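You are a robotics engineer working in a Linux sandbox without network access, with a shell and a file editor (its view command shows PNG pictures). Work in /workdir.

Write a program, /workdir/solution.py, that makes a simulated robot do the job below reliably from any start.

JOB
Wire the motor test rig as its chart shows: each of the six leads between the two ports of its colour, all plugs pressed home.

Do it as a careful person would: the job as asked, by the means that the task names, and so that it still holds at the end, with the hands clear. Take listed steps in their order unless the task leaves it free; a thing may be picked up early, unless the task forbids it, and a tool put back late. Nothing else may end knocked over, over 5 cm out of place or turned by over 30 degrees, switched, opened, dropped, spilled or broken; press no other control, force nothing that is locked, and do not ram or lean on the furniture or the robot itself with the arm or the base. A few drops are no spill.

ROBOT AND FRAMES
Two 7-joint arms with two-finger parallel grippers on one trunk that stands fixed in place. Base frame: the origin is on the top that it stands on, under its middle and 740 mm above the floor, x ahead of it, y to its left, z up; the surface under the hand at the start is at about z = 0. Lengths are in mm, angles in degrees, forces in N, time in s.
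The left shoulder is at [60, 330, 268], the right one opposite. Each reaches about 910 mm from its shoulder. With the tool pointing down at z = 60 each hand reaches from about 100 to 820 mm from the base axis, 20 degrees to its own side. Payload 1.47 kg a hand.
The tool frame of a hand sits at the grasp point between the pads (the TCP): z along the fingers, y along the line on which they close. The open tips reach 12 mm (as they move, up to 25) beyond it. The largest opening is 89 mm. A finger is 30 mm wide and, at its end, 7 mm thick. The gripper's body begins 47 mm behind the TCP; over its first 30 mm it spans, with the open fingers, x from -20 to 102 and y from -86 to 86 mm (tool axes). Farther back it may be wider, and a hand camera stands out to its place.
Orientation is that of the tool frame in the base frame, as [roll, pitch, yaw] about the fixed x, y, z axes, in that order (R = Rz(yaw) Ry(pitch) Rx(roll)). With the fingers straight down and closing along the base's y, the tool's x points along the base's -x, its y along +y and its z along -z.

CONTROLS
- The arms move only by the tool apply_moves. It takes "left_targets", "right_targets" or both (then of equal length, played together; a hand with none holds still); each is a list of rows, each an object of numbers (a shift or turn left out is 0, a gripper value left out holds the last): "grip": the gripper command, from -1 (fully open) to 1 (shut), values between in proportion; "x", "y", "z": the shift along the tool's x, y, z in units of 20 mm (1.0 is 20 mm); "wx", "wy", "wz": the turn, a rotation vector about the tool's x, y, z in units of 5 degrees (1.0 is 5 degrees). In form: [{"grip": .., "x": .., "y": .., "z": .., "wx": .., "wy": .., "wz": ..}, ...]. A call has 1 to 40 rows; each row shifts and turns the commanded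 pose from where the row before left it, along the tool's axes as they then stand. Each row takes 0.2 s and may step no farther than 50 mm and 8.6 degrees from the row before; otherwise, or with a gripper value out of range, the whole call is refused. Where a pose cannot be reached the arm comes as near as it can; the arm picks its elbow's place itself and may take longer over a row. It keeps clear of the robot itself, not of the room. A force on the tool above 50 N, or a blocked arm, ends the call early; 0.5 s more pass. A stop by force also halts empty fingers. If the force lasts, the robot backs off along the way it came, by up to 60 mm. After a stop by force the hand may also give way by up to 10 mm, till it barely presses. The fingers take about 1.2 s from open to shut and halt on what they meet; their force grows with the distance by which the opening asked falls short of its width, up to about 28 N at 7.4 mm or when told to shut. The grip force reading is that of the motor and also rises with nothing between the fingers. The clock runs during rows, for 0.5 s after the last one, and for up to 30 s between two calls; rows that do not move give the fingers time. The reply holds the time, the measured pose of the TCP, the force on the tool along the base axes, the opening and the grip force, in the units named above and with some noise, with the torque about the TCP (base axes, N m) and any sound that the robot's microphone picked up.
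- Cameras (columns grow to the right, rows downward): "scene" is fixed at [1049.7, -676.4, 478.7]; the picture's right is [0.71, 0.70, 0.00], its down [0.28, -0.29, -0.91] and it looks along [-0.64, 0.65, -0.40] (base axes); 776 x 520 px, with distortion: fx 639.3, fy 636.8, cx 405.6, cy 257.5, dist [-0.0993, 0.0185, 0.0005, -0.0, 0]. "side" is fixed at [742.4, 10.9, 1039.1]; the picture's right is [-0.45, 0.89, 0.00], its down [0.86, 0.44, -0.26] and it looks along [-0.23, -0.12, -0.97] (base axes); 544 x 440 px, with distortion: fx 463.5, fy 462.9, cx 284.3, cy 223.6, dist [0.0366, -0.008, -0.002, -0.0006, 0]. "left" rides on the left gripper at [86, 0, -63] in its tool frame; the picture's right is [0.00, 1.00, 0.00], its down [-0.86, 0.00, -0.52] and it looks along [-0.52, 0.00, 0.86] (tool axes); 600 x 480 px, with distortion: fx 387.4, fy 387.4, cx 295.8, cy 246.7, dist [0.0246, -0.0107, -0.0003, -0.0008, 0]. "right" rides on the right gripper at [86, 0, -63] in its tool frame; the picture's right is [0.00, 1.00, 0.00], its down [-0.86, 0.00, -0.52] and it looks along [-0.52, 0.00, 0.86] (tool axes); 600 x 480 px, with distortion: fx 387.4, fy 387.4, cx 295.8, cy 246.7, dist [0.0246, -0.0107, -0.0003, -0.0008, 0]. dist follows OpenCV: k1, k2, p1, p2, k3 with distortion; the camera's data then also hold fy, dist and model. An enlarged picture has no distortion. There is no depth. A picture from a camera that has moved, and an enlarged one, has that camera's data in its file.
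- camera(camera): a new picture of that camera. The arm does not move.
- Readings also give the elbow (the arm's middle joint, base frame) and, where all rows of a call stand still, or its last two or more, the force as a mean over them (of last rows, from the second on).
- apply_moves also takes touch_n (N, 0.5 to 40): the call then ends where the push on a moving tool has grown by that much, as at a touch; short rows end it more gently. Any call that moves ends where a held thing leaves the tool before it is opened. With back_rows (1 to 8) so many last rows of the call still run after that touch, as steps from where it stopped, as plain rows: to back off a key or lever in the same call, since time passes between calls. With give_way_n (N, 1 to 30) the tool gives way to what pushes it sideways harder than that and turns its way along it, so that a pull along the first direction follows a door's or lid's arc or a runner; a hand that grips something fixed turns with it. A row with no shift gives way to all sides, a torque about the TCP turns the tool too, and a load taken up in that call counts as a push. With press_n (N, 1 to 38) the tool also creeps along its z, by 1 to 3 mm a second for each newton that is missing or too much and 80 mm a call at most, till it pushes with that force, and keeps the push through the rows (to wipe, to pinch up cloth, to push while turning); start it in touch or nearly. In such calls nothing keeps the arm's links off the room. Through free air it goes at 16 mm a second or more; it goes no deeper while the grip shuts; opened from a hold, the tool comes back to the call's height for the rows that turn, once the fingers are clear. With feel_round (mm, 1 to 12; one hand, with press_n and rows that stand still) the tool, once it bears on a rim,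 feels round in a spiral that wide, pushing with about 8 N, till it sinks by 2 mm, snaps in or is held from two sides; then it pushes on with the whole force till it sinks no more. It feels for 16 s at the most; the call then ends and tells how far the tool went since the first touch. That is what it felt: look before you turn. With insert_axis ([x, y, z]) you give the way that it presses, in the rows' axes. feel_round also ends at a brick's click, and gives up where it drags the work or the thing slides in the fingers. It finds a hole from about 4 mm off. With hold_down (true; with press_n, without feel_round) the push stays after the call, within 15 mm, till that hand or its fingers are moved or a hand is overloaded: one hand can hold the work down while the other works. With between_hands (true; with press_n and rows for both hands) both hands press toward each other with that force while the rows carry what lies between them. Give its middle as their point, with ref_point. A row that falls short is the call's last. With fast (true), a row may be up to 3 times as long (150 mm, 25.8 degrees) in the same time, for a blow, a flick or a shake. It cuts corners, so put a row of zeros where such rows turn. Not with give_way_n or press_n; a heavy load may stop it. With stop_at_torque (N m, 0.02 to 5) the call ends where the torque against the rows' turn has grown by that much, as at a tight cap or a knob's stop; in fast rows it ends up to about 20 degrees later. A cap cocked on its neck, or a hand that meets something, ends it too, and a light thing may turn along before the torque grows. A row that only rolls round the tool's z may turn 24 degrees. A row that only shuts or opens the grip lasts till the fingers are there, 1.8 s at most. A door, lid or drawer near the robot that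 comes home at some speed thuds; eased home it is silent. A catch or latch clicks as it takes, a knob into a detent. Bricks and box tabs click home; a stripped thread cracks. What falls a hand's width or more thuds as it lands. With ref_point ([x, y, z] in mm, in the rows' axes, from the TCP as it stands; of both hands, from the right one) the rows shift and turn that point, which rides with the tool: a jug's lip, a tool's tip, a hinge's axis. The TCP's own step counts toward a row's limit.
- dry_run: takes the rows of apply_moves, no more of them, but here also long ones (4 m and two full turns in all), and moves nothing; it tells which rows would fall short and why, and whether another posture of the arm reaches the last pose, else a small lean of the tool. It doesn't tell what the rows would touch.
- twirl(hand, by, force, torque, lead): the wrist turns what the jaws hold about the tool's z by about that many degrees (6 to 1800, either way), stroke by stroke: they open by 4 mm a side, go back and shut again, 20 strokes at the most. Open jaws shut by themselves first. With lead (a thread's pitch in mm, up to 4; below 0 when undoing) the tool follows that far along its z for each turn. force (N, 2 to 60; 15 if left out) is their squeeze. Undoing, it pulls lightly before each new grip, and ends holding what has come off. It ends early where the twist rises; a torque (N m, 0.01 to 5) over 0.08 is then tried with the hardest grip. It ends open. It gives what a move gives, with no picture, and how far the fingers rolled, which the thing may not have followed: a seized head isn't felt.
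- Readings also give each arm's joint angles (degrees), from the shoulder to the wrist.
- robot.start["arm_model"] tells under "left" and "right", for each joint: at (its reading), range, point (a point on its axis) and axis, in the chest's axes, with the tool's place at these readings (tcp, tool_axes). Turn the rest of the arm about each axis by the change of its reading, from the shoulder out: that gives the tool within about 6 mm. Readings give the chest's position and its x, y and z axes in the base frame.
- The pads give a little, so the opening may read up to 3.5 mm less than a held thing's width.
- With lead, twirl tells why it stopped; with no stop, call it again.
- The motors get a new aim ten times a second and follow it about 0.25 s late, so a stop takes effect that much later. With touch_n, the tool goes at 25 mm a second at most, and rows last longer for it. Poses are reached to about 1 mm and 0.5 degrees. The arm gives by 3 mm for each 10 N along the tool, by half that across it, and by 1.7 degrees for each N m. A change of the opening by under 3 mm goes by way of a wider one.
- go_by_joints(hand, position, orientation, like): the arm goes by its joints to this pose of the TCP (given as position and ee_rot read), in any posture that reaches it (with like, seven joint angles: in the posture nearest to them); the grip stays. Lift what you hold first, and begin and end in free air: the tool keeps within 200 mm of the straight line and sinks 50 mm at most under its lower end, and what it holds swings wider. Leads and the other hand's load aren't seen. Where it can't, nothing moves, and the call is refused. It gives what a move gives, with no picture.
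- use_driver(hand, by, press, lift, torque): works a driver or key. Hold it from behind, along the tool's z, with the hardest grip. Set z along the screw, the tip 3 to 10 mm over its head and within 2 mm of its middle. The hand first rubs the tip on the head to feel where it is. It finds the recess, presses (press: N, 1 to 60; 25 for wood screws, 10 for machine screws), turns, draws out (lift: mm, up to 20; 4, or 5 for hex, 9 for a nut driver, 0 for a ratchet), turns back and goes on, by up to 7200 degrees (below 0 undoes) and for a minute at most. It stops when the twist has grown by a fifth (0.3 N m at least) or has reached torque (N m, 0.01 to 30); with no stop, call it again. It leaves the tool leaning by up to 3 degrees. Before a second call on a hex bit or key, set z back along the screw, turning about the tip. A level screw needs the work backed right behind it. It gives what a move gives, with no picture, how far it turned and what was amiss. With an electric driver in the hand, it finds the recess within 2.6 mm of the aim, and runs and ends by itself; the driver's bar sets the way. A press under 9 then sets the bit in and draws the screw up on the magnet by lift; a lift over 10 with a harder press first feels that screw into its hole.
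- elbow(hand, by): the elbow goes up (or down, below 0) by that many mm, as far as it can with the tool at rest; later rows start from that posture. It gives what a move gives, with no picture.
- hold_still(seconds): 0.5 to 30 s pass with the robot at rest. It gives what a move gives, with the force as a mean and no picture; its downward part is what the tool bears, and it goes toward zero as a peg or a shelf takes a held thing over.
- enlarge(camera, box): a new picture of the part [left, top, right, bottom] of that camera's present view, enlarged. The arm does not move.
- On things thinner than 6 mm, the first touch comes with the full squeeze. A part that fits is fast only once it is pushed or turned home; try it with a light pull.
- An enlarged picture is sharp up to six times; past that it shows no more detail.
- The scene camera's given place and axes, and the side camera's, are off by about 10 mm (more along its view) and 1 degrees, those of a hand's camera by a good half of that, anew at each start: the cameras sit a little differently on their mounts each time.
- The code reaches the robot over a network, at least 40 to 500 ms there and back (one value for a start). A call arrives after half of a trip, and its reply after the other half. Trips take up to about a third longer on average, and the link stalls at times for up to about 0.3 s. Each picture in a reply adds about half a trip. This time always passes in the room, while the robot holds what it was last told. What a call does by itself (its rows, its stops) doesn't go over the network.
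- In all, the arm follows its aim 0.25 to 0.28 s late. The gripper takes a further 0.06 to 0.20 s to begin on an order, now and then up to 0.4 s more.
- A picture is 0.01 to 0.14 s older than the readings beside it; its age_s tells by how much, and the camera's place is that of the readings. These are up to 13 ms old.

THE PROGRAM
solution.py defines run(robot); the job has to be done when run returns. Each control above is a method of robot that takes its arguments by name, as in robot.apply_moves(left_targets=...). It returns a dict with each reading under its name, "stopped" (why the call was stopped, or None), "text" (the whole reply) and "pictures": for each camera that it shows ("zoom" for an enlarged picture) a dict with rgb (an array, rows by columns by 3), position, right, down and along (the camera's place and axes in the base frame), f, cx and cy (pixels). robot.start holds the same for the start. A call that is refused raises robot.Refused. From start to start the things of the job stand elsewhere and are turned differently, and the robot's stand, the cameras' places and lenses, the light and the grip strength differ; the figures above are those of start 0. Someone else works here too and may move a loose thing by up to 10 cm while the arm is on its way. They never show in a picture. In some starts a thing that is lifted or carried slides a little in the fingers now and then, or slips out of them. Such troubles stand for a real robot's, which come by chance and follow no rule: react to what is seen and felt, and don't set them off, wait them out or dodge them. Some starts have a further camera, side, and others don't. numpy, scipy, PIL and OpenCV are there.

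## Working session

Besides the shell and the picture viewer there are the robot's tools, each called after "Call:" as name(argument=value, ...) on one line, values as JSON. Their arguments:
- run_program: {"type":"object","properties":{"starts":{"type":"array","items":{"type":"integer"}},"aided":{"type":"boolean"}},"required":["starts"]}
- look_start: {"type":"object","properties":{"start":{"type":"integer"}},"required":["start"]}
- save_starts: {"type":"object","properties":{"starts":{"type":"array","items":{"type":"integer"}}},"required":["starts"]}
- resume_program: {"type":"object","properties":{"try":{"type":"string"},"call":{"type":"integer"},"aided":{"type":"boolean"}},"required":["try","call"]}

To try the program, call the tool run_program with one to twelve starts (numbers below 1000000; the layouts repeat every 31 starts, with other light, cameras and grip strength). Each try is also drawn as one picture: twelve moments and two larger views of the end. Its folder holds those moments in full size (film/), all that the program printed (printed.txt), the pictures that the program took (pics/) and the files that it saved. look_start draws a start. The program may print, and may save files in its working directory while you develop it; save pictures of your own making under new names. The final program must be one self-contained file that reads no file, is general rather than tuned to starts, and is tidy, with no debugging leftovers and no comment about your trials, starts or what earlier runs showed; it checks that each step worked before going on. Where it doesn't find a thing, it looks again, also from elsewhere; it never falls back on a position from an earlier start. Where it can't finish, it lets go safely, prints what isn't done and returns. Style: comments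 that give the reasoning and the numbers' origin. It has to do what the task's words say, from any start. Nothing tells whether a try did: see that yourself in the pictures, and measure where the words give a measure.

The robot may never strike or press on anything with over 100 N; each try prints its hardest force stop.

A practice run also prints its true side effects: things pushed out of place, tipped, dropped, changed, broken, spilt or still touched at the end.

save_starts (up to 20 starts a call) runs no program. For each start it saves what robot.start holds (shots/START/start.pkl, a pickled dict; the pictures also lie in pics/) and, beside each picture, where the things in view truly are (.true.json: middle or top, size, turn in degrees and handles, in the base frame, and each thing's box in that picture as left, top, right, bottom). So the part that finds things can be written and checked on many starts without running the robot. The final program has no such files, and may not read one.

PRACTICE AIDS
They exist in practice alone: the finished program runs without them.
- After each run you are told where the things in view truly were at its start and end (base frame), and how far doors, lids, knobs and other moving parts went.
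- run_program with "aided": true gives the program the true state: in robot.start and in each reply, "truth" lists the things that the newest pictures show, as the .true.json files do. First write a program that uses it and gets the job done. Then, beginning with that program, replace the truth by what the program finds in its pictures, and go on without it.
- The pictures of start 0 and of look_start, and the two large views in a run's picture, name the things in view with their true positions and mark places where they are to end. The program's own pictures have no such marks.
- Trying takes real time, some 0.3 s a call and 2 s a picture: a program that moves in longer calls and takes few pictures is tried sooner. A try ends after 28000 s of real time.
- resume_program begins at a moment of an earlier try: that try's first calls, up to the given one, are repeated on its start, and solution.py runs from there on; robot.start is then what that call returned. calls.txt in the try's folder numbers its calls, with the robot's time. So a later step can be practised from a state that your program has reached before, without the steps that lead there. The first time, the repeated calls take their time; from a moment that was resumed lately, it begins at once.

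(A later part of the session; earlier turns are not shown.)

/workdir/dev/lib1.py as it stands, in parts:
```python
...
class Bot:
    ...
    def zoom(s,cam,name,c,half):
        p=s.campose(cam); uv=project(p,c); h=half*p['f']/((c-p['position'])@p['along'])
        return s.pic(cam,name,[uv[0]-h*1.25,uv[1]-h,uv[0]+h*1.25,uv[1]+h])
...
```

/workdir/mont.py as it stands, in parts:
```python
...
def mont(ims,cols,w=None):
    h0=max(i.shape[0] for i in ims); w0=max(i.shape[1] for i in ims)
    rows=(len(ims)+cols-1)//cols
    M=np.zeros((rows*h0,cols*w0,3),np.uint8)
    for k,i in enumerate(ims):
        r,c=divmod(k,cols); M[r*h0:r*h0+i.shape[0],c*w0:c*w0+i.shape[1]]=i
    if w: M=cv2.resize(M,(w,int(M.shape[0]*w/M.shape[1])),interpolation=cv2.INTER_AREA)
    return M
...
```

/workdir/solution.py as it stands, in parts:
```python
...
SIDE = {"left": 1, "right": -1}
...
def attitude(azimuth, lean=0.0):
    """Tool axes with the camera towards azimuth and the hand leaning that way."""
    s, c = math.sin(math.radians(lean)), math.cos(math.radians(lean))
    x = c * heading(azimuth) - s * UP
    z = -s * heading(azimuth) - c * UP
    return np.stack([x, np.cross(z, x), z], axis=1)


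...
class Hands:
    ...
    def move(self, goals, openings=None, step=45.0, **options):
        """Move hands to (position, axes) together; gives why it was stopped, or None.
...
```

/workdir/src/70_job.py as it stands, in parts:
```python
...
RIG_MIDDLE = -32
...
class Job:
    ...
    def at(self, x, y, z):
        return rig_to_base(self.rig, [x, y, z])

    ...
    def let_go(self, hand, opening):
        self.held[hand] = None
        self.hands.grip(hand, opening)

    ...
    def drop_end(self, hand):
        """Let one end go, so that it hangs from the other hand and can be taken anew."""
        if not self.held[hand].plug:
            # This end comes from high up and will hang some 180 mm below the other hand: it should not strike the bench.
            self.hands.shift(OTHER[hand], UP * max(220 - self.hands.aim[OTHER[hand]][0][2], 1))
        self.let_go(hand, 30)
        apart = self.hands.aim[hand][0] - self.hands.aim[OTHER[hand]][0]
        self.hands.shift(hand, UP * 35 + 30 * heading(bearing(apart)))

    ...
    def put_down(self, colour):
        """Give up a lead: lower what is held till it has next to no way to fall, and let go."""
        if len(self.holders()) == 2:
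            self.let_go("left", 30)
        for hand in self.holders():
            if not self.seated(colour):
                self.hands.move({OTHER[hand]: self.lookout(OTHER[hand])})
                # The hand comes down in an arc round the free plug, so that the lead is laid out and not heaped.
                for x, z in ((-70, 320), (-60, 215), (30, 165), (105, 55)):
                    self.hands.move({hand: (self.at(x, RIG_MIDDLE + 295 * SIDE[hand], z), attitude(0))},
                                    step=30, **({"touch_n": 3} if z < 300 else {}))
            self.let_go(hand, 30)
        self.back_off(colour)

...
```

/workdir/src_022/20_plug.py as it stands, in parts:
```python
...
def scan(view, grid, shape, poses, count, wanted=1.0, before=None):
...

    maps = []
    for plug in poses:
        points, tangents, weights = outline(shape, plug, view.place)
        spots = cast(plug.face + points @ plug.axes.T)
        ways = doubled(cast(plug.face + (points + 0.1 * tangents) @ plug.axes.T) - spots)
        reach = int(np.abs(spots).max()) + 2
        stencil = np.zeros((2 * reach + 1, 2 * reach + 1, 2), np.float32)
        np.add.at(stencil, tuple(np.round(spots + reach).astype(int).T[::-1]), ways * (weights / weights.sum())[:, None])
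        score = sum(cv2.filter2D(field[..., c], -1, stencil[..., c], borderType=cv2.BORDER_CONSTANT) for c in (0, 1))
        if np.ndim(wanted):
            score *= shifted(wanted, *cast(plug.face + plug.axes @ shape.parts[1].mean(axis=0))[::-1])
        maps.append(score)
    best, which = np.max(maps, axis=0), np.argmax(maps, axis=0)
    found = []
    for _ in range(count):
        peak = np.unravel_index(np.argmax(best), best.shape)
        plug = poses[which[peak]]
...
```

View /workdir/v/a.png

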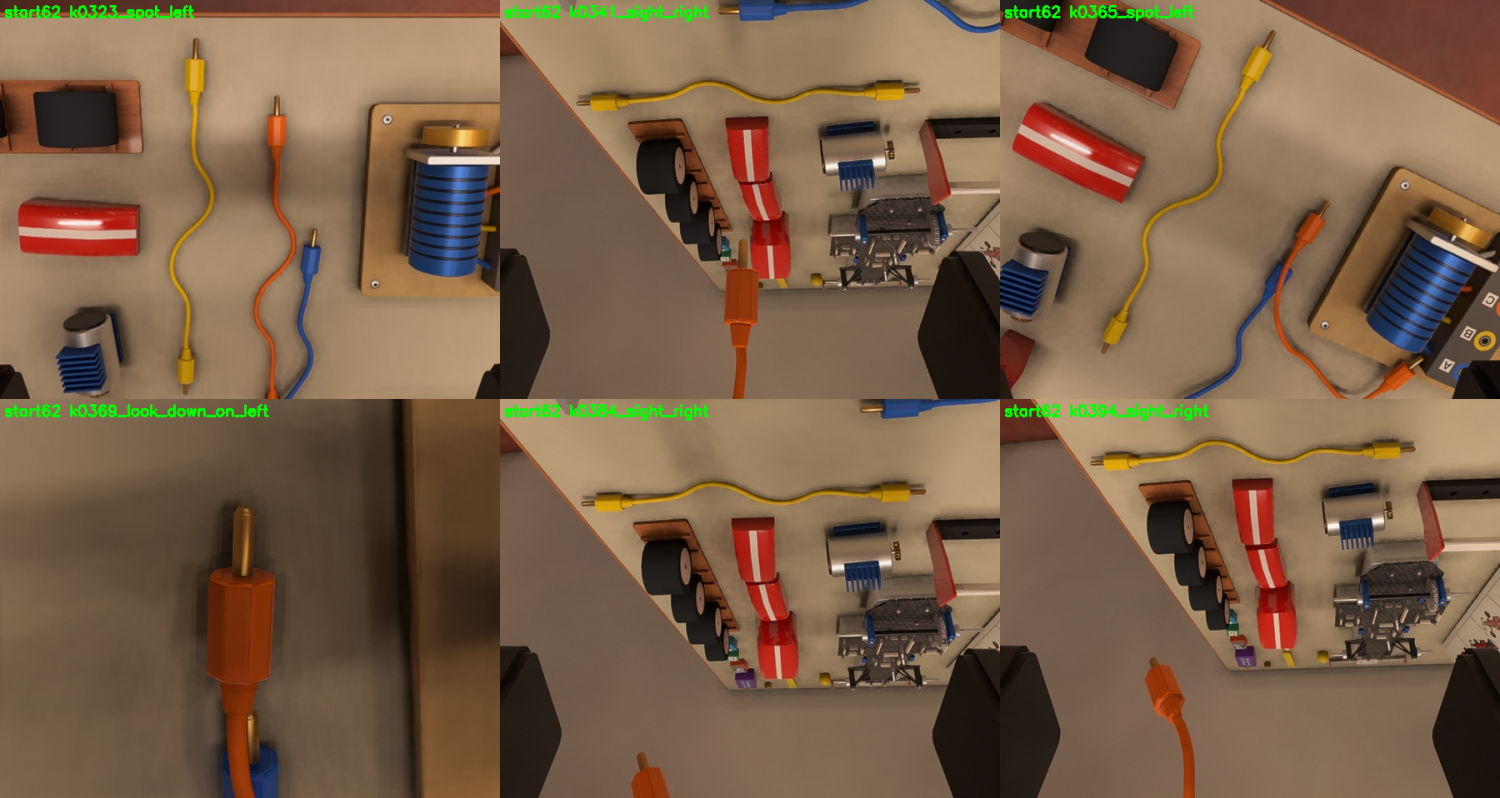

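```bash
cd /workdir && sed -n '75,$p' src/00_head.py; cat src/10_rig.py src/60_survey.py; cat build.sh; ./build.sh final; awk 'length>120{print FILENAME": "FNR": "length}' src/*.py; python3 -m pyflakes solution.py 2>&1 | head
```

```text
def bearing(v):
    return math.degrees(math.atan2(v[1], v[0]))


def wrap(angle, period=360.0):
    return (angle + period / 2) % period - period / 2


def attitude(azimuth, lean=0.0):
    """Tool axes with the camera towards azimuth and the hand leaning that way."""
    s, c = math.sin(math.radians(lean)), math.cos(math.radians(lean))
    x = c * heading(azimuth) - s * UP
    z = -s * heading(azimuth) - c * UP
    return np.stack([x, np.cross(z, x), z], axis=1)


class View:
    """A picture with its camera: place, axes (rows: right, down, along) and lens."""

    def __init__(self, picture):
        self.rgb = picture["rgb"]
        self.place = np.array(picture["position"], float)
        self.axes = Rotation.from_matrix([picture[k] for k in ("right", "down", "along")]).as_matrix()
        self.focal = np.array([picture["f"], picture.get("fy", picture["f"])], float)
        self.centre = np.array([picture["cx"], picture["cy"]], float)
        self.dist = np.array(picture.get("dist", np.zeros(5)), float)
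        self.covers = []

    def corrected(self, errors):
        """The view with its camera's errors put right: shift, turn (camera axes) and focal length in %."""
        view = copy.copy(self)
        view.place = self.place + errors[:3] @ self.axes
        view.axes = turn(errors[3:6]) @ self.axes
        view.focal = self.focal * (1 + errors[6] / 100)
        return view

    def depth(self, points):
        return (np.asarray(points, float) - self.place) @ self.axes[2]

    def project(self, points):
        c = (np.asarray(points, float) - self.place) @ self.axes.T
        depth = np.maximum(c[..., 2], 1e-3)
        x, y = c[..., 0] / depth, c[..., 1] / depth
        k1, k2, p1, p2, k3 = self.dist
        # The lens model holds only within the picture; capped, it can't fold back into it.
        r = np.minimum(x * x + y * y, 1.5)
        gain = 1 + r * (k1 + r * (k2 + r * k3))
        bent = [x * gain + 2 * p1 * x * y + p2 * (r + 2 * x * x),
                y * gain + 2 * p2 * x * y + p1 * (r + 2 * y * y)]
        return np.stack(bent, axis=-1) * self.focal + self.centre

    def shows(self, points, margin=0):
        uv = self.project(points)
        return np.all((uv >= margin) & (uv <= np.array(self.rgb.shape[1::-1]) - 1 - margin), axis=-1)

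    def sample(self, points):
        """The colours seen at a 2D array of points."""
        uv = self.project(points).astype(np.float32)
        return cv2.remap(self.rgb, uv[..., 0], uv[..., 1], cv2.INTER_LINEAR,
                         borderMode=cv2.BORDER_REPLICATE).astype(np.float32)


def level_grid(centre, half_x, half_y, step):
    """Points of a level plane round centre; rows run along x, columns along y."""
    x, y = np.meshgrid(np.arange(-half_x, half_x + step / 2, step),
                       np.arange(-half_y, half_y + step / 2, step), indexing="ij")
    return np.stack([x, y, np.zeros_like(x)], axis=-1) + centre


def shifted(image, rows, columns):
    """The image read that many pixels further on, with zeros past its border."""
    move = np.float32([[1, 0, -columns], [0, 1, -rows]])
    return cv2.warpAffine(image, move, image.shape[1::-1])


def blur(image, sigma):
    return cv2.GaussianBlur(image, (0, 0), sigma)


# ------------------------------------------------------------------ the rig

def rig_to_base(rig, points):
    """rig is (x, y, yaw)."""
    return np.asarray(points, float) @ turn(UP * rig[2]).T + [rig[0], rig[1], 0.0]


def ring_map(top):
    """How much each pixel of a top view (1 mm each) is like the middle of a socket.

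    A socket is a 15 mm ring round a 7 mm hole.  Glare can turn the hole white,
    so only its evenness all round and its contrast count, not its colour.
    """
    top = blur(top, 0.7)
    ways = [heading(a)[:2] for a in range(0, 360, 30)]
    ring = np.array([shifted(top, *(5.9 * w)) for w in ways])
    outside = np.array([shifted(top, *(9.2 * w)) for w in ways])
    mean = ring.mean(axis=0)
    uneven = np.linalg.norm(ring - mean, axis=-1).mean(axis=0)
    hole = np.linalg.norm(top - mean, axis=-1)
    rim = np.median(np.linalg.norm(outside - ring, axis=-1), axis=0)
    contrast = np.sqrt(hole * (rim + 5))
    return np.clip(contrast / (uneven + 6) - 1, 0, 2).astype(np.float32) / 2


def match_rig(view, centre, reach, yaws):
    """Slide the pattern of sockets over the view; gives their places and how many matched.

    An uncalibrated camera is up to 10 mm off along its view, hence the scales.
    """
    middle = SOCKET_POINTS.mean(axis=0)
    grid = level_grid(np.array([centre[0], centre[1], middle[2]]), reach[0] + 70, reach[1] + 125, 1.0)
    rings = ring_map(view.sample(grid)) * view.shows(grid, 8)
    rings = blur(cv2.dilate(rings, np.ones((4, 4), np.uint8)), 1.0)
    best = (-1.0, None)
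    for yaw in yaws:
        for scale in (0.96, 0.98, 1.0, 1.02, 1.04):
            offsets = scale * (SOCKET_POINTS - middle) @ turn(UP * yaw).T
            score = sum(shifted(rings, *np.round(o[:2])) for o in offsets)
            peak = np.unravel_index(np.argmax(score), score.shape)
            if score[peak] > best[0]:
                best = (score[peak], grid[peak] + offsets)
    return best[1], best[0]


def ring_centre(view, guess):
    """The exact middle of a socket: the point round which its picture is most even."""
    step = 0.25
    offsets = level_grid(np.zeros(3), 11, 11, step)
    radius = np.maximum(np.linalg.norm(offsets, axis=-1), 1e-6)
    band = (radius / step).astype(int).ravel()
    used = (radius > 2) & (radius < 8.7)
    outward = (offsets[..., :2] / radius[..., None])[used]
    radii = (np.arange(band.max() + 1) + 0.5) * step
    centre = np.array(guess, float)
    for sigma in (1.2,) * 4 + (0.7,) * 3 + (0.35,) * 3:
        patch = blur(view.sample(offsets + centre), sigma / step)
        slopes, misfits = [], []
        for channel in np.moveaxis(patch, -1, 0):
            profile = np.bincount(band, channel.ravel()) / np.maximum(np.bincount(band), 1)
            slopes.append(-np.interp(radius[used], radii, np.gradient(profile, step))[:, None] * outward)
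            misfits.append(channel[used] - np.interp(radius[used], radii, profile))
        slopes, misfits = np.vstack(slopes), np.concatenate(misfits)
        centre[:2] += np.clip(np.linalg.lstsq(slopes, misfits, rcond=None)[0], -1, 1)
    # A true ring leaves little unexplained; the flat socket's slot leaves a bit more.
    if misfits.std() > 0.7 * (patch[used] - patch[used].mean(axis=0)).std():
        return None
    return centre


def sight_sockets(view, guesses):
    """(socket number, pixel) for each socket that is clearly seen near its guess."""
    sightings = []
    for number, guess in enumerate(guesses):
        if view.shows(guess, 20):
            centre = ring_centre(view, guess)
            if centre is not None and np.linalg.norm(centre - guess) < 4:
                sightings.append((number, view.project(centre)))
    return sightings


def solve_rig(sightings, rig):
    """The rig's pose and both cameras' errors from (hand, raw view, sightings).

    Gives them with the median misfit in pixels.  The weak priors are the
    stated mount errors (some 6 mm and 0.6 degrees) and 1.5 % for the lens.
    """
    def misfit(v):
        errors = dict(zip(HANDS, v[3:].reshape(2, 7)))
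        parts = []
        for hand, view, seen in sightings:
            points = rig_to_base(v[:3], SOCKET_POINTS[[number for number, _ in seen]])
            parts.append((view.corrected(errors[hand]).project(points) - [uv for _, uv in seen]).ravel())
        return np.concatenate(parts + [0.3 * (v[3:].reshape(2, 7) / [6, 6, 6, 0.6, 0.6, 0.6, 1.5]).ravel()])

    start = least_squares(misfit, np.r_[rig, np.zeros(14)], loss="soft_l1").x
    v = least_squares(misfit, start, loss="cauchy", f_scale=0.5).x
    return v[:3], dict(zip(HANDS, v[3:].reshape(2, 7))), np.median(np.abs(misfit(v)[:-14]))


def rig_from_sockets(points):
    """The rig's rough pose from the places of all its sockets."""
    ends = (SOCKET_POINTS[2] - SOCKET_POINTS[1], points[2] - points[1])
    yaw = wrap(bearing(ends[1]) - bearing(ends[0]))
    origin = points.mean(axis=0) - turn(UP * yaw) @ SOCKET_POINTS.mean(axis=0)
    return np.array([origin[0], origin[1], yaw])



# --------------------------------------------------------------- the survey

def find_rig(hands):
    """The rig's rough pose; a true match scores 9 of 12 or more, clutter under 4."""
    for hand in HANDS:
        points, score = match_rig(hands.first[hand][0], (460, 0), (130, 150), np.arange(-12, 13, 2))
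        if score > 7:
            return rig_from_sockets(points)
    for hand, place in (("left", (460, 60, 0)), ("right", (460, -60, 0)), ("left", (560, 150, 0))):
        hands.go({OTHER[hand]: (np.array([450, -330 * SIDE[hand], 380]), attitude(0))})
        hands.go({hand: hands.viewpoint(hand, np.array(place), 440, attitude(10 * SIDE[hand]))})
        points, score = match_rig(hands.raw_look(hand), place[:2], (180, 200), np.arange(-30, 31, 2))
        if score > 6:
            return rig_from_sockets(points)
    raise Setback("the rig was not found")


def survey(hands):
    """The rig's exact pose; calibrates both hand cameras on its sockets on the way.

    Two far views a quarter turn apart tell a camera's errors from the rig's
    place; a near, leaning one makes them hold where the plugs are handled.
    """
    # 400 mm is well over the chart (250 mm), even though a joint move may sink by 50.
    hands.go({hand: (np.r_[hands.aim[hand][0][:2], 400], hands.aim[hand][1]) for hand in HANDS},
             dict.fromkeys(HANDS, 60))
    for hand in HANDS:
        hands.unwind(hand, [450, 190 * SIDE[hand], 380], attitude(10 * SIDE[hand]))
    rig = find_rig(hands)
    middle = rig_to_base(rig, SOCKET_POINTS.mean(axis=0))
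    sightings = []
    for stations in ([(105, 250, 10, 0), (50, 240, 100, 5)], [(60, 170, 55, LEAN)], [(80, 210, 30, 15)]):
        for offset, distance, azimuth, lean in stations:
            hands.go({hand: hands.viewpoint(hand, middle + [0, offset * SIDE[hand], 0], distance,
                                            attitude(azimuth * SIDE[hand], lean)) for hand in HANDS})
            for hand in HANDS:
                raw = hands.raw_look(hand)
                view = raw.corrected(hands.errors[hand])
                guesses, _ = match_rig(view, middle, (25, 25), rig[2] + np.array([-2, 0, 2]))
                seen = sight_sockets(view, guesses)
                if len(seen) >= 4:
                    sightings.append((hand, raw, seen))
        if sightings:
            rig, hands.errors, misfit = solve_rig(sightings, rig)
            if min(sum(hand == who for who, _, _ in sightings) for hand in HANDS) >= 3 and misfit < 0.5:
                return rig
    raise Setback("the cameras could not be calibrated on the rig")
#!/bin/bash
cd /workdir
if [ "$1" = final ]; then cat src/*.py > solution.py; else cat src/*.py dev/hook.py dev/trace.py "$@" > solution.py; fi
python -c "import solution" && wc -l solution.py
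1578 solution.py
src/20_plug.py: 179: 121
src/70_job.py: 421: 121
python3.13: No module named pyflakes
```

```bash
cd /workdir && python3 - <<'E'
p='src/20_plug.py'; s=open(p).read()
s=s.replace('''        np.add.at(stencil, tuple(np.round(spots + reach).astype(int).T[::-1]), ways * (weights / weights.sum())[:, None])
''','''        columns, rows = np.round(spots + reach).astype(int).T
        np.add.at(stencil, (rows, columns), ways * (weights / weights.sum())[:, None])
''')
open(p,'w').write(s)
p='src/70_job.py'; s=open(p).read()
s=s.replace("# This end comes from high up and will hang some 180 mm below the other hand: it should not strike the bench.","# This end falls from high up to some 180 mm below the other hand: it should not strike the bench.")
a=s.index("                # The hand comes down in an arc"); b=s.index("            self.let_go(hand, 30)\n        self.back_off")
s=s[:a]+'''                y = RIG_MIDDLE + 295 * SIDE[hand]
                self.hands.move({hand: (self.at(-70, y, 320), attitude(0))}, step=30)
                # The hand comes down in an arc round the free plug, so that the lead is laid out and not heaped.
                for x, z in ((-60, 215), (30, 165), (105, 55)):
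                    self.hands.move({hand: (self.at(x, y, z), attitude(0))}, touch_n=3)
'''+s[b:]
open(p,'w').write(s)
E
./build.sh final; awk 'length>120{print FILENAME": "FNR": "length}' solution.py
python3 - <<'E'
import ast,re
src=open('/workdir/solution.py').read(); t=ast.parse(src)
names=[n.name for n in ast.walk(t) if isinstance(n,(ast.FunctionDef,ast.ClassDef))]+[x.id for n in t.body if isinstance(n,ast.Assign) for x in n.targets if isinstance(x,ast.Name)]
print('unused',[n for n in names if len(re.findall(r'\b'+n+r'\b',src))<2])
for f in ast.walk(t):
    if isinstance(f,ast.FunctionDef):
        st={x.id for x in ast.walk(f) if isinstance(x,ast.Name) and isinstance(x.ctx,ast.Store)}|{a.arg for a in f.args.args}
        ld={x.id for x in ast.walk(f) if isinstance(x,ast.Name) and isinstance(x.ctx,ast.Load)}
        if st-ld-{'_','self'}: print(f.name,st-ld)
print(re.findall(r'\n{4,}',src).__len__(), [m.start() for m in re.finditer(r'[^\n]\n\n(# ---|def |class )',src)].__len__())
for m in re.finditer(r'([^\n]*)\n\n(def |class )',src):
    if m[1] and not m[1].startswith('# ---'): print(m[1])
E
grep -nE "open\(|pickle|truth|import " solution.py; cp solution.py dev/final_a.py
```

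```text
1580 solution.py
unused []
2 6
11:import copy
12:import math
13:from collections import namedtuple
14:from itertools import product
16:import cv2
17:import numpy as np
18:from scipy.optimize import least_squares
19:from scipy.spatial.transform import Rotation
1106:    def way_into_the_open(self, hand, plug):
1130:        (spot, azimuth), shift = grip, self.way_into_the_open(hand, plug)
```

Call:
run_program(starts=[1023,1024,1026,1028,1029,1030,1031,1033,1037,1040,1046,1050])

```text
start 1023: the program ran to its end; ended at 874 s after 464 calls; force stops 0; side effects: none; picture: runs/023_start1023/film.png
truly, at the start (base frame, mm): red lead middle [353.0, -346.0, 4.0]; red plug middle [457.0, -305.0, 6.0], turned -70.0 degrees; red plug middle [250.0, -385.0, 6.0], turned 110.0 degrees; black lead middle [418.0, -403.0, 3.0]; black plug middle [528.0, -403.0, 6.0], turned -90.0 degrees; black plug middle [307.0, -403.0, 6.0], turned 90.0 degrees; blue lead middle [329.0, 216.0, 8.0]; blue plug middle [440.0, 203.0, 6.0], turned -96.0 degrees; blue plug middle [220.0, 227.0, 6.0], turned 84.0 degrees; yellow lead middle [456.0, 290.0, 3.0]; yellow plug middle [566.0, 283.0, 6.0], turned -94.0 degrees; yellow plug middle [346.0, 297.0, 6.0], turned 86.0 degrees; orange lead middle [420.0, 230.0, 3.0]; orange plug middle [531.0, 229.0, 6.0], turned -90.0 degrees; orange plug middle [310.0, 230.0, 6.0], turned 90.0 degrees; sensor lead middle [366.0, -350.0, 3.0]
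truly, at the end (base frame, mm): red lead middle [470.0, -108.0, 83.0]; red plug middle [463.0, -137.0, 45.0], turned -164.0 degrees; red plug middle [450.0, -89.0, 42.0], turned 12.0 degrees; black lead middle [494.0, -116.0, 103.0]; black plug middle [493.0, -137.0, 45.0], turned -156.0 degrees; black plug middle [482.0, -89.0, 42.0], turned 15.0 degrees; blue lead middle [446.0, 19.0, 101.0]; blue plug middle [436.0, 57.0, 40.0], turned 3.0 degrees; blue plug middle [448.0, -21.0, 42.0], turned 164.0 degrees; yellow lead middle [479.0, 31.0, 95.0]; yellow plug middle [464.0, 57.0, 40.0], turned 62.0 degrees; yellow plug middle [478.0, -21.0, 42.0], turned 164.0 degrees; orange lead middle [508.0, 36.0, 66.0]; orange plug middle [492.0, 57.0, 40.0], turned 63.0 degrees; orange plug middle [508.0, -21.0, 42.0], turned 163.0 degrees; sensor lead middle [499.0, -5.0, 86.0]
Done: all twelve plugs snapped in and were seen to be home.

start 1024: the program ran to its end; ended at 784 s after 479 calls; force stops 0; side effects: none; picture: runs/023_start1024/film.png
truly, at the start (base frame, mm): red lead middle [405.0, -271.0, 3.0]; red plug middle [516.0, -278.0, 6.0], turned -94.0 degrees; red plug middle [295.0, -263.0, 6.0], turned 86.0 degrees; black lead middle [354.0, -343.0, 3.0]; black plug middle [465.0, -346.0, 6.0], turned -92.0 degrees; black plug middle [244.0, -340.0, 6.0], turned 88.0 degrees; blue lead middle [294.0, 271.0, 3.0]; blue plug middle [405.0, 272.0, 6.0], turned -89.0 degrees; blue plug middle [184.0, 270.0, 6.0], turned 91.0 degrees; yellow lead middle [282.0, 327.0, 3.0]; yellow plug middle [392.0, 320.0, 6.0], turned -92.0 degrees; yellow plug middle [171.0, 335.0, 6.0], turned 86.0 degrees; orange lead middle [369.0, 313.0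, 3.0]; orange plug middle [479.0, 303.0, 6.0], turned -95.0 degrees; orange plug middle [258.0, 322.0, 6.0], turned 86.0 degrees; sensor lead middle [342.0, -304.0, 3.0]
truly, at the end (base frame, mm): red lead middle [417.0, -56.0, 77.0]; red plug middle [413.0, -87.0, 45.0], turned -156.0 degrees; red plug middle [400.0, -39.0, 42.0], turned 15.0 degrees; black lead middle [444.0, -67.0, 103.0]; black plug middle [443.0, -87.0, 45.0], turned -157.0 degrees; black plug middle [432.0, -39.0, 42.0], turned 14.0 degrees; blue lead middle [401.0, 79.0, 96.0]; blue plug middle [386.0, 107.0, 40.0], turned 49.0 degrees; blue plug middle [398.0, 29.0, 42.0], turned 164.0 degrees; yellow lead middle [428.0, 81.0, 95.0]; yellow plug middle [414.0, 107.0, 40.0], turned 59.0 degrees; yellow plug middle [428.0, 29.0, 42.0], turned 164.0 degrees; orange lead middle [456.0, 83.0, 64.0]; orange plug middle [442.0, 107.0, 40.0], turned 64.0 degrees; orange plug middle [458.0, 29.0, 42.0], turned 165.0 degrees; sensor lead middle [448.0, 45.0, 86.0]
Done: all twelve plugs snapped in and were seen to be home.

start 1026: the program ran to its end; ended at 777 s after 460 calls; force stops 0; side effects: none; picture: runs/023_start1026/film.png
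truly, at the start (base frame, mm): red lead middle [297.0, -330.0, 3.0]; red plug middle [408.0, -330.0, 6.0], turned -90.0 degrees; red plug middle [187.0, -330.0, 6.0], turned 90.0 degrees; black lead middle [388.0, -402.0, 3.0]; black plug middle [498.0, -402.0, 6.0], turned -90.0 degrees; black plug middle [277.0, -402.0, 6.0], turned 90.0 degrees; blue lead middle [303.0, 193.0, 3.0]; blue plug middle [413.0, 185.0, 6.0], turned -94.0 degrees; blue plug middle [193.0, 202.0, 6.0], turned 86.0 degrees; yellow lead middle [386.0, 297.0, 3.0]; yellow plug middle [496.0, 297.0, 6.0], turned -90.0 degrees; yellow plug middle [275.0, 297.0, 6.0], turned 90.0 degrees; orange lead middle [287.0, 260.0, 3.0]; orange plug middle [397.0, 267.0, 6.0], turned -86.0 degrees; orange plug middle [176.0, 253.0, 6.0], turned 94.0 degrees; sensor lead middle [395.0, -363.0, 3.0]
truly, at the end (base frame, mm): red lead middle [417.0, -107.0, 85.0]; red plug middle [413.0, -137.0, 45.0], turned -156.0 degrees; red plug middle [400.0, -89.0, 42.0], turned 16.0 degrees; black lead middle [443.0, -118.0, 103.0]; black plug middle [443.0, -137.0, 45.0], turned -155.0 degrees; black plug middle [432.0, -89.0, 42.0], turned 14.0 degrees; blue lead middle [402.0, 29.0, 95.0]; blue plug middle [386.0, 57.0, 40.0], turned 58.0 degrees; blue plug middle [398.0, -21.0, 42.0], turned 165.0 degrees; yellow lead middle [429.0, 30.0, 95.0]; yellow plug middle [414.0, 57.0, 40.0], turned 61.0 degrees; yellow plug middle [428.0, -21.0, 42.0], turned 164.0 degrees; orange lead middle [457.0, 32.0, 66.0]; orange plug middle [442.0, 57.0, 40.0], turned 63.0 degrees; orange plug middle [458.0, -21.0, 42.0], turned 164.0 degrees; sensor lead middle [448.0, -5.0, 86.0]
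Done: all twelve plugs snapped in and were seen to be home.

start 1028: the program ran to its end; ended at 690 s after 457 calls; force stops 0; side effects: none; picture: runs/023_start1028/film.png
truly, at the start (base frame, mm): red lead middle [336.0, -253.0, 3.0]; red plug middle [447.0, -259.0, 6.0], turned -93.0 degrees; red plug middle [226.0, -248.0, 6.0], turned 87.0 degrees; black lead middle [367.0, -351.0, 4.0]; black plug middle [477.0, -344.0, 6.0], turned -87.0 degrees; black plug middle [256.0, -358.0, 6.0], turned 92.0 degrees; blue lead middle [373.0, 254.0, 3.0]; blue plug middle [484.0, 244.0, 6.0], turned -95.0 degrees; blue plug middle [264.0, 264.0, 6.0], turned 85.0 degrees; yellow lead middle [354.0, 353.0, 3.0]; yellow plug middle [464.0, 343.0, 6.0], turned -95.0 degrees; yellow plug middle [244.0, 362.0, 6.0], turned 85.0 degrees; orange lead middle [377.0, 288.0, 3.0]; orange plug middle [487.0, 276.0, 6.0], turned -96.0 degrees; orange plug middle [267.0, 301.0, 6.0], turned 84.0 degrees; sensor lead middle [301.0, -331.0, 3.0]
truly, at the end (base frame, mm): red lead middle [420.0, -58.0, 83.0]; red plug middle [413.0, -87.0, 45.0], turned -161.0 degrees; red plug middle [400.0, -39.0, 42.0], turned 14.0 degrees; black lead middle [444.0, -68.0, 102.0]; black plug middle [443.0, -87.0, 45.0], turned -155.0 degrees; black plug middle [432.0, -39.0, 42.0], turned 15.0 degrees; blue lead middle [401.0, 79.0, 95.0]; blue plug middle [386.0, 107.0, 40.0], turned 58.0 degrees; blue plug middle [398.0, 29.0, 42.0], turned 165.0 degrees; yellow lead middle [429.0, 81.0, 95.0]; yellow plug middle [414.0, 107.0, 40.0], turned 61.0 degrees; yellow plug middle [428.0, 29.0, 42.0], turned 163.0 degrees; orange lead middle [457.0, 89.0, 64.0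]; orange plug middle [442.0, 107.0, 40.0], turned 62.0 degrees; orange plug middle [458.0, 29.0, 42.0], turned 163.0 degrees; sensor lead middle [449.0, 45.0, 87.0]
Done: all twelve plugs snapped in and were seen to be home.

start 1029: the program ran to its end; ended at 862 s after 573 calls; force stops 0; side effects: none; picture: runs/023_start1029/film.png
truly, at the start (base frame, mm): red lead middle [304.0, -266.0, 3.0]; red plug middle [413.0, -247.0, 6.0], turned -80.0 degrees; red plug middle [195.0, -284.0, 6.0], turned 100.0 degrees; black lead middle [448.0, -354.0, 3.0]; black plug middle [558.0, -355.0, 6.0], turned -90.0 degrees; black plug middle [337.0, -354.0, 6.0], turned 90.0 degrees; blue lead middle [388.0, 252.0, 3.0]; blue plug middle [499.0, 258.0, 6.0], turned -87.0 degrees; blue plug middle [278.0, 247.0, 6.0], turned 93.0 degrees; yellow lead middle [355.0, 341.0, 3.0]; yellow plug middle [465.0, 340.0, 6.0], turned -90.0 degrees; yellow plug middle [244.0, 341.0, 6.0], turned 90.0 degrees; orange lead middle [406.0, 303.0, 3.0]; orange plug middle [516.0, 308.0, 6.0], turned -87.0 degrees; orange plug middle [296.0, 298.0, 6.0], turned 93.0 degrees; sensor lead middle [343.0, -322.0, 3.0]
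truly, at the end (base frame, mm): red lead middle [460.0, -69.0, 105.0]; red plug middle [463.0, -87.0, 45.0], turned 164.0 degrees; red plug middle [450.0, -39.0, 42.0], turned 0.0 degrees; black lead middle [494.0, -65.0, 103.0]; black plug middle [493.0, -87.0, 45.0], turned -175.0 degrees; black plug middle [482.0, -39.0, 42.0], turned 15.0 degrees; blue lead middle [451.0, 78.0, 96.0]; blue plug middle [436.0, 107.0, 40.0], turned 46.0 degrees; blue plug middle [448.0, 29.0, 42.0], turned 165.0 degrees; yellow lead middle [480.0, 80.0, 94.0]; yellow plug middle [464.0, 107.0, 40.0], turned 58.0 degrees; yellow plug middle [478.0, 29.0, 42.0], turned 164.0 degrees; orange lead middle [507.0, 81.0, 66.0]; orange plug middle [492.0, 107.0, 40.0], turned 60.0 degrees; orange plug middle [508.0, 29.0, 42.0], turned 164.0 degrees; sensor lead middle [498.0, 45.0, 86.0]
red lead: the fingers did not close on the plug
Done: all twelve plugs snapped in and were seen to be home.

start 1030: the program ran to its end; ended at 730 s after 480 calls; force stops 0; side effects: none; picture: runs/023_start1030/film.png
truly, at the start (base frame, mm): red lead middle [397.0, -325.0, 3.0]; red plug middle [508.0, -325.0, 6.0], turned -90.0 degrees; red plug middle [287.0, -325.0, 6.0], turned 90.0 degrees; black lead middle [414.0, -396.0, 3.0]; black plug middle [524.0, -400.0, 6.0], turned -92.0 degrees; black plug middle [303.0, -392.0, 6.0], turned 88.0 degrees; blue lead middle [433.0, 197.0, 3.0]; blue plug middle [543.0, 192.0, 6.0], turned -93.0 degrees; blue plug middle [323.0, 203.0, 6.0], turned 87.0 degrees; yellow lead middle [456.0, 296.0, 3.0]; yellow plug middle [566.0, 286.0, 6.0], turned -95.0 degrees; yellow plug middle [346.0, 305.0, 6.0], turned 85.0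 degrees; orange lead middle [341.0, 231.0, 3.0]; orange plug middle [451.0, 232.0, 6.0], turned -90.0 degrees; orange plug middle [230.0, 231.0, 6.0], turned 90.0 degrees; sensor lead middle [442.0, -361.0, 3.0]
truly, at the end (base frame, mm): red lead middle [471.0, -109.0, 83.0]; red plug middle [463.0, -137.0, 45.0], turned -173.0 degrees; red plug middle [450.0, -89.0, 42.0], turned 15.0 degrees; black lead middle [494.0, -117.0, 102.0]; black plug middle [493.0, -137.0, 45.0], turned -147.0 degrees; black plug middle [482.0, -89.0, 42.0], turned 15.0 degrees; blue lead middle [452.0, 30.0, 95.0]; blue plug middle [436.0, 57.0, 40.0], turned 58.0 degrees; blue plug middle [448.0, -21.0, 42.0], turned 164.0 degrees; yellow lead middle [479.0, 31.0, 95.0]; yellow plug middle [464.0, 57.0, 40.0], turned 61.0 degrees; yellow plug middle [478.0, -21.0, 42.0], turned 163.0 degrees; orange lead middle [507.0, 33.0, 64.0]; orange plug middle [492.0, 57.0, 40.0], turned 62.0 degrees; orange plug middle [508.0, -21.0, 42.0], turned 164.0 degrees; sensor lead middle [499.0, -5.0, 86.0]
black lead: a plug slipped out of the fingers
Done: all twelve plugs snapped in and were seen to be home.

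start 1031: the program ran to its end; ended at 793 s after 492 calls; force stops 0; side effects: none; picture: runs/023_start1031/film.png
truly, at the start (base frame, mm): red lead middle [285.0, -241.0, 8.0]; red plug middle [396.0, -234.0, 6.0], turned -85.0 degrees; red plug middle [176.0, -252.0, 6.0], turned 95.0 degrees; black lead middle [418.0, -353.0, 3.0]; black plug middle [528.0, -353.0, 6.0], turned -90.0 degrees; black plug middle [307.0, -353.0, 6.0], turned 90.0 degrees; blue lead middle [424.0, 258.0, 3.0]; blue plug middle [535.0, 254.0, 6.0], turned -92.0 degrees; blue plug middle [314.0, 262.0, 6.0], turned 88.0 degrees; yellow lead middle [306.0, 303.0, 3.0]; yellow plug middle [403.0, 355.0, 6.0], turned -62.0 degrees; yellow plug middle [208.0, 250.0, 6.0], turned 118.0 degrees; orange lead middle [395.0, 288.0, 3.0]; orange plug middle [506.0, 283.0, 6.0], turned -92.0 degrees; orange plug middle [285.0, 292.0, 6.0], turned 88.0 degrees; sensor lead middle [336.0, -276.0, 3.0]
truly, at the end (base frame, mm): red lead middle [462.0, -50.0, 90.0]; red plug middle [463.0, -87.0, 45.0], turned -166.0 degrees; red plug middle [450.0, -39.0, 42.0], turned 14.0 degrees; black lead middle [492.0, -66.0, 104.0]; black plug middle [493.0, -87.0, 45.0], turned -169.0 degrees; black plug middle [482.0, -39.0, 42.0], turned 15.0 degrees; blue lead middle [451.0, 79.0, 95.0]; blue plug middle [436.0, 107.0, 40.0], turned 59.0 degrees; blue plug middle [448.0, 29.0, 42.0], turned 164.0 degrees; yellow lead middle [479.0, 80.0, 95.0]; yellow plug middle [464.0, 107.0, 40.0], turned 59.0 degrees; yellow plug middle [478.0, 29.0, 42.0], turned 164.0 degrees; orange lead middle [508.0, 88.0, 64.0]; orange plug middle [492.0, 107.0, 40.0], turned 59.0 degrees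; orange plug middle [508.0, 29.0, 42.0], turned 164.0 degrees; sensor lead middle [498.0, 45.0, 86.0]
Done: all twelve plugs snapped in and were seen to be home.

start 1033: the program ran to its end; ended at 743 s after 485 calls; force stops 0; side effects: none; picture: runs/023_start1033/film.png
truly, at the start (base frame, mm): red lead middle [335.0, -316.0, 5.0]; red plug middle [445.0, -326.0, 6.0], turned -94.0 degrees; red plug middle [226.0, -305.0, 6.0], turned 86.0 degrees; black lead middle [355.0, -395.0, 3.0]; black plug middle [465.0, -394.0, 6.0], turned -89.0 degrees; black plug middle [244.0, -397.0, 6.0], turned 91.0 degrees; blue lead middle [343.0, 199.0, 3.0]; blue plug middle [454.0, 192.0, 6.0], turned -94.0 degrees; blue plug middle [233.0, 206.0, 6.0], turned 86.0 degrees; yellow lead middle [396.0, 296.0, 3.0]; yellow plug middle [507.0, 294.0, 6.0], turned -91.0 degrees; yellow plug middle [286.0, 298.0, 6.0], turned 89.0 degrees; orange lead middle [300.0, 259.0, 3.0]; orange plug middle [409.0, 240.0, 6.0], turned -100.0 degrees; orange plug middle [191.0, 279.0, 6.0], turned 80.0 degrees; sensor lead middle [371.0, -314.0, 3.0]
truly, at the end (base frame, mm): red lead middle [416.0, -107.0, 84.0]; red plug middle [413.0, -138.0, 45.0], turned -155.0 degrees; red plug middle [400.0, -89.0, 42.0], turned 14.0 degrees; black lead middle [443.0, -117.0, 103.0]; black plug middle [443.0, -137.0, 45.0], turned -163.0 degrees; black plug middle [432.0, -89.0, 42.0], turned 14.0 degrees; blue lead middle [401.0, 30.0, 95.0]; blue plug middle [386.0, 57.0, 40.0], turned 60.0 degrees; blue plug middle [398.0, -21.0, 42.0], turned 164.0 degrees; yellow lead middle [427.0, 31.0, 95.0]; yellow plug middle [414.0, 57.0, 40.0], turned 62.0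 degrees; yellow plug middle [428.0, -21.0, 42.0], turned 164.0 degrees; orange lead middle [459.0, 36.0, 68.0]; orange plug middle [442.0, 57.0, 40.0], turned 46.0 degrees; orange plug middle [458.0, -21.0, 42.0], turned 164.0 degrees; sensor lead middle [448.0, -5.0, 86.0]
Done: all twelve plugs snapped in and were seen to be home.

start 1037: the program ran to its end; ended at 949 s after 518 calls; force stops 0; side effects: none; picture: runs/023_start1037/film.png
truly, at the start (base frame, mm): red lead middle [412.0, -303.0, 3.0]; red plug middle [520.0, -326.0, 6.0], turned -102.0 degrees; red plug middle [304.0, -280.0, 6.0], turned 78.0 degrees; black lead middle [415.0, -402.0, 3.0]; black plug middle [525.0, -401.0, 6.0], turned -89.0 degrees; black plug middle [304.0, -403.0, 6.0], turned 91.0 degrees; blue lead middle [405.0, 190.0, 3.0]; blue plug middle [514.0, 175.0, 6.0], turned -98.0 degrees; blue plug middle [296.0, 206.0, 6.0], turned 82.0 degrees; yellow lead middle [436.0, 300.0, 3.0]; yellow plug middle [547.0, 296.0, 6.0], turned -92.0 degrees; yellow plug middle [326.0, 305.0, 6.0], turned 88.0 degrees; orange lead middle [455.0, 242.0, 3.0]; orange plug middle [565.0, 235.0, 6.0], turned -93.0 degrees; orange plug middle [344.0, 248.0, 6.0], turned 87.0 degrees; sensor lead middle [434.0, -362.0, 3.0]
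truly, at the end (base frame, mm): red lead middle [468.0, -109.0, 84.0]; red plug middle [463.0, -137.0, 45.0], turned -162.0 degrees; red plug middle [450.0, -89.0, 42.0], turned 15.0 degrees; black lead middle [493.0, -116.0, 103.0]; black plug middle [493.0, -137.0, 45.0], turned -156.0 degrees; black plug middle [482.0, -89.0, 42.0], turned 15.0 degrees; blue lead middle [448.0, 30.0, 96.0]; blue plug middle [436.0, 57.0, 40.0], turned 63.0 degrees; blue plug middle [448.0, -21.0, 42.0], turned 177.0 degrees; yellow lead middle [478.0, 31.0, 95.0]; yellow plug middle [464.0, 57.0, 40.0], turned 60.0 degrees; yellow plug middle [478.0, -21.0, 42.0], turned 164.0 degrees; orange lead middle [508.0, 30.0, 67.0]; orange plug middle [492.0, 57.0, 40.0], turned 60.0 degrees; orange plug middle [508.0, -21.0, 42.0], turned 164.0 degrees; sensor lead middle [498.0, -5.0, 86.0]
white lead: the hanging plug was not seen
Done: all twelve plugs snapped in and were seen to be home.

start 1040: the program ran to its end; ended at 1019 s after 586 calls; force stops 0; side effects: none; picture: runs/023_start1040/film.png
truly, at the start (base frame, mm): red lead middle [378.0, -307.0, 3.0]; red plug middle [488.0, -293.0, 6.0], turned -83.0 degrees; red plug middle [269.0, -320.0, 6.0], turned 97.0 degrees; black lead middle [390.0, -398.0, 3.0]; black plug middle [500.0, -391.0, 6.0], turned -86.0 degrees; black plug middle [279.0, -406.0, 6.0], turned 94.0 degrees; blue lead middle [439.0, 184.0, 3.0]; blue plug middle [550.0, 177.0, 6.0], turned -94.0 degrees; blue plug middle [329.0, 191.0, 6.0], turned 86.0 degrees; yellow lead middle [418.0, 293.0, 3.0]; yellow plug middle [529.0, 293.0, 6.0], turned -90.0 degrees; yellow plug middle [308.0, 293.0, 6.0], turned 90.0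 degrees; orange lead middle [337.0, 251.0, 3.0]; orange plug middle [445.0, 229.0, 6.0], turned -101.0 degrees; orange plug middle [228.0, 273.0, 6.0], turned 79.0 degrees; sensor lead middle [402.0, -355.0, 3.0]
truly, at the end (base frame, mm): red lead middle [468.0, -106.0, 83.0]; red plug middle [463.0, -137.0, 45.0], turned -135.0 degrees; red plug middle [450.0, -89.0, 42.0], turned 20.0 degrees; black lead middle [495.0, -116.0, 102.0]; black plug middle [493.0, -137.0, 45.0], turned -147.0 degrees; black plug middle [482.0, -89.0, 42.0], turned 14.0 degrees; blue lead middle [451.0, 29.0, 96.0]; blue plug middle [436.0, 57.0, 40.0], turned 50.0 degrees; blue plug middle [448.0, -21.0, 42.0], turned 164.0 degrees; yellow lead middle [478.0, 32.0, 95.0]; yellow plug middle [464.0, 57.0, 40.0], turned 63.0 degrees; yellow plug middle [478.0, -21.0, 42.0], turned 164.0 degrees; orange lead middle [507.0, 33.0, 65.0]; orange plug middle [492.0, 57.0, 40.0], turned 61.0 degrees; orange plug middle [508.0, -21.0, 42.0], turned 164.0 degrees; sensor lead middle [498.0, -5.0, 85.0]
blue lead: the fingers did not close on the plug
blue lead: the fingers did not close on the plug
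yellow lead: a plug slipped out of the fingers
white lead: the hanging plug was not seen
Done: all twelve plugs snapped in and were seen to be home.

start 1046: the program ran to its end; ended at 807 s after 511 calls; force stops 0; side effects: none; picture: runs/023_start1046/film.png
truly, at the start (base frame, mm): red lead middle [371.0, -245.0, 3.0]; red plug middle [481.0, -253.0, 6.0], turned -94.0 degrees; red plug middle [261.0, -237.0, 6.0], turned 86.0 degrees; black lead middle [308.0, -271.0, 4.0]; black plug middle [414.0, -240.0, 6.0], turned -73.0 degrees; black plug middle [202.0, -303.0, 6.0], turned 107.0 degrees; blue lead middle [372.0, 249.0, 3.0]; blue plug middle [482.0, 237.0, 6.0], turned -96.0 degrees; blue plug middle [262.0, 261.0, 6.0], turned 84.0 degrees; yellow lead middle [335.0, 334.0, 5.0]; yellow plug middle [444.0, 336.0, 7.0], turned -88.0 degrees; yellow plug middle [225.0, 332.0, 6.0], turned 92.0 degrees; orange lead middle [391.0, 312.0, 5.0]; orange plug middle [501.0, 308.0, 6.0], turned -93.0 degrees; orange plug middle [281.0, 318.0, 7.0], turned 86.0 degrees; sensor lead middle [407.0, -295.0, 3.0]
truly, at the end (base frame, mm): red lead middle [422.0, -57.0, 81.0]; red plug middle [413.0, -87.0, 45.0], turned -178.0 degrees; red plug middle [400.0, -39.0, 42.0], turned 15.0 degrees; black lead middle [445.0, -64.0, 102.0]; black plug middle [443.0, -87.0, 45.0], turned -144.0 degrees; black plug middle [432.0, -39.0, 42.0], turned 29.0 degrees; blue lead middle [402.0, 79.0, 95.0]; blue plug middle [386.0, 107.0, 40.0], turned 58.0 degrees; blue plug middle [398.0, 29.0, 42.0], turned 165.0 degrees; yellow lead middle [430.0, 80.0, 95.0]; yellow plug middle [414.0, 107.0, 40.0], turned 57.0 degrees; yellow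 plug middle [428.0, 29.0, 42.0], turned 166.0 degrees; orange lead middle [456.0, 86.0, 78.0]; orange plug middle [442.0, 107.0, 40.0], turned -31.0 degrees; orange plug middle [458.0, 29.0, 42.0], turned -156.0 degrees; sensor lead middle [455.0, 45.0, 92.0]
Done: all twelve plugs snapped in and were seen to be home.

start 1050: the program ran to its end; ended at 690 s after 470 calls; force stops 0; side effects: none; picture: runs/023_start1050/film.png
truly, at the start (base frame, mm): red lead middle [345.0, -287.0, 3.0]; red plug middle [450.0, -252.0, 6.0], turned -72.0 degrees; red plug middle [240.0, -322.0, 6.0], turned 108.0 degrees; black lead middle [424.0, -346.0, 3.0]; black plug middle [534.0, -353.0, 6.0], turned -93.0 degrees; black plug middle [314.0, -340.0, 6.0], turned 87.0 degrees; blue lead middle [388.0, 265.0, 3.0]; blue plug middle [499.0, 269.0, 6.0], turned -88.0 degrees; blue plug middle [278.0, 263.0, 6.0], turned 92.0 degrees; yellow lead middle [411.0, 339.0, 3.0]; yellow plug middle [522.0, 340.0, 6.0], turned -89.0 degrees; yellow plug middle [301.0, 337.0, 6.0], turned 91.0 degrees; orange lead middle [454.0, 288.0, 3.0]; orange plug middle [565.0, 285.0, 6.0], turned -90.0 degrees; orange plug middle [344.0, 285.0, 6.0], turned 90.0 degrees; sensor lead middle [428.0, -235.0, 7.0]
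truly, at the end (base frame, mm): red lead middle [471.0, -57.0, 82.0]; red plug middle [463.0, -87.0, 45.0], turned -176.0 degrees; red plug middle [450.0, -39.0, 42.0], turned 14.0 degrees; black lead middle [493.0, -68.0, 103.0]; black plug middle [493.0, -87.0, 45.0], turned -155.0 degrees; black plug middle [482.0, -39.0, 42.0], turned 14.0 degrees; blue lead middle [451.0, 78.0, 96.0]; blue plug middle [436.0, 107.0, 40.0], turned 51.0 degrees; blue plug middle [448.0, 29.0, 42.0], turned 164.0 degrees; yellow lead middle [478.0, 80.0, 95.0]; yellow plug middle [464.0, 107.0, 40.0], turned 58.0 degrees; yellow plug middle [478.0, 29.0, 42.0], turned 163.0 degrees; orange lead middle [506.0, 87.0, 74.0]; orange plug middle [492.0, 107.0, 40.0], turned 17.0 degrees; orange plug middle [508.0, 29.0, 42.0], turned 162.0 degrees; sensor lead middle [500.0, 45.0, 88.0]
Done: all twelve plugs snapped in and were seen to be home.
```

```bash
cd /workdir; ls runs/023_start1023 runs/023_start1023/film; ls runs/023_start1023/pics | tail -30 | tr '\n' ' '; tail -22 runs/023_start1023/calls.txt | cut -c1-160; grep -c thud runs/023_start*/calls.txt
```

```text
runs/023_start1023:
calls.txt
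film
film.png
pics
printed.txt
solution.py

runs/023_start1023/film:
00_0s.png
01_41s.png
02_68s.png
03_107s.png
04_150s.png
05_219s.png
06_273s.png
07_378s.png
08_520s.png
09_680s.png
10_754s.png
11_874s.png
473_zoom.json 473_zoom.png 488_zoom.json 488_zoom.png 489_zoom.json 489_zoom.png 505_zoom.json 505_zoom.png 506_zoom.json 506_zoom.png 507_zoom.json 507_zoom.png 508_zoom.json 508_zoom.png 509_zoom.json 509_zoom.png 510_zoom.json 510_zoom.png 511_zoom.json 511_zoom.png 512_zoom.json 512_zoom.png 513_zoom.json 513_zoom.png 514_zoom.json 514_zoom.png 515_zoom.json 515_zoom.png 516_zoom.json 516_zoom.png 443 846.2 s apply_moves
444 848.2 s apply_moves
445 849.7 s hold_still
446 850.8 s apply_moves
447 852.6 s apply_moves
448 854.1 s apply_moves
449 855.5 s apply_moves
450 857.4 s apply_moves
451 861.1 s apply_moves
452 861.6 s enlarge
453 862.3 s enlarge
454 863.0 s enlarge
455 863.7 s enlarge
456 864.4 s enlarge
457 865.1 s enlarge
458 865.8 s enlarge
459 866.5 s enlarge
460 867.2 s enlarge
461 868.0 s enlarge
462 868.6 s enlarge
463 869.4 s enlarge
464 874.0 s apply_moves
runs/023_start1023/calls.txt:0
runs/023_start1024/calls.txt:0
runs/023_start1026/calls.txt:0
runs/023_start1028/calls.txt:0
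runs/023_start1029/calls.txt:0
runs/023_start1030/calls.txt:0
runs/023_start1031/calls.txt:0
runs/023_start1033/calls.txt:0
runs/023_start1037/calls.txt:0
runs/023_start1040/calls.txt:0
runs/023_start1046/calls.txt:0
runs/023_start1050/calls.txt:0
```

```bash
cd /workdir && cat > dev/whites.py <<'E'
import sys,glob,json,cv2,numpy as np
sys.path.insert(0,'/workdir'); from mont import mont
ims=[]
for d in sorted(glob.glob(f'/workdir/runs/{sys.argv[1]}_start*')):
    calls=[l.split()[-1] for l in open(d+'/calls.txt') if l.strip()]
    n=0
    for c in calls[-2::-1]:
        if c!='enlarge': break
        n+=1
    fs=sorted(glob.glob(d+'/pics/*zoom.png'),key=lambda f:int(f.split('/')[-1].split('_')[0]))
    pick=fs[-4:-2] if n==12 else fs[-min(n,2):] if n<12 else fs[-4:-2]
    for f in pick:
        im=cv2.imread(f); cv2.putText(im,f'{d.split("start")[-1]} n={n}',(5,40),0,1.3,(0,255,0),3); ims.append(im)
cv2.imwrite('/workdir/v/a.png',mont(ims,6,1900))
E
python3 dev/whites.py 023
```

```text
(no output)
```

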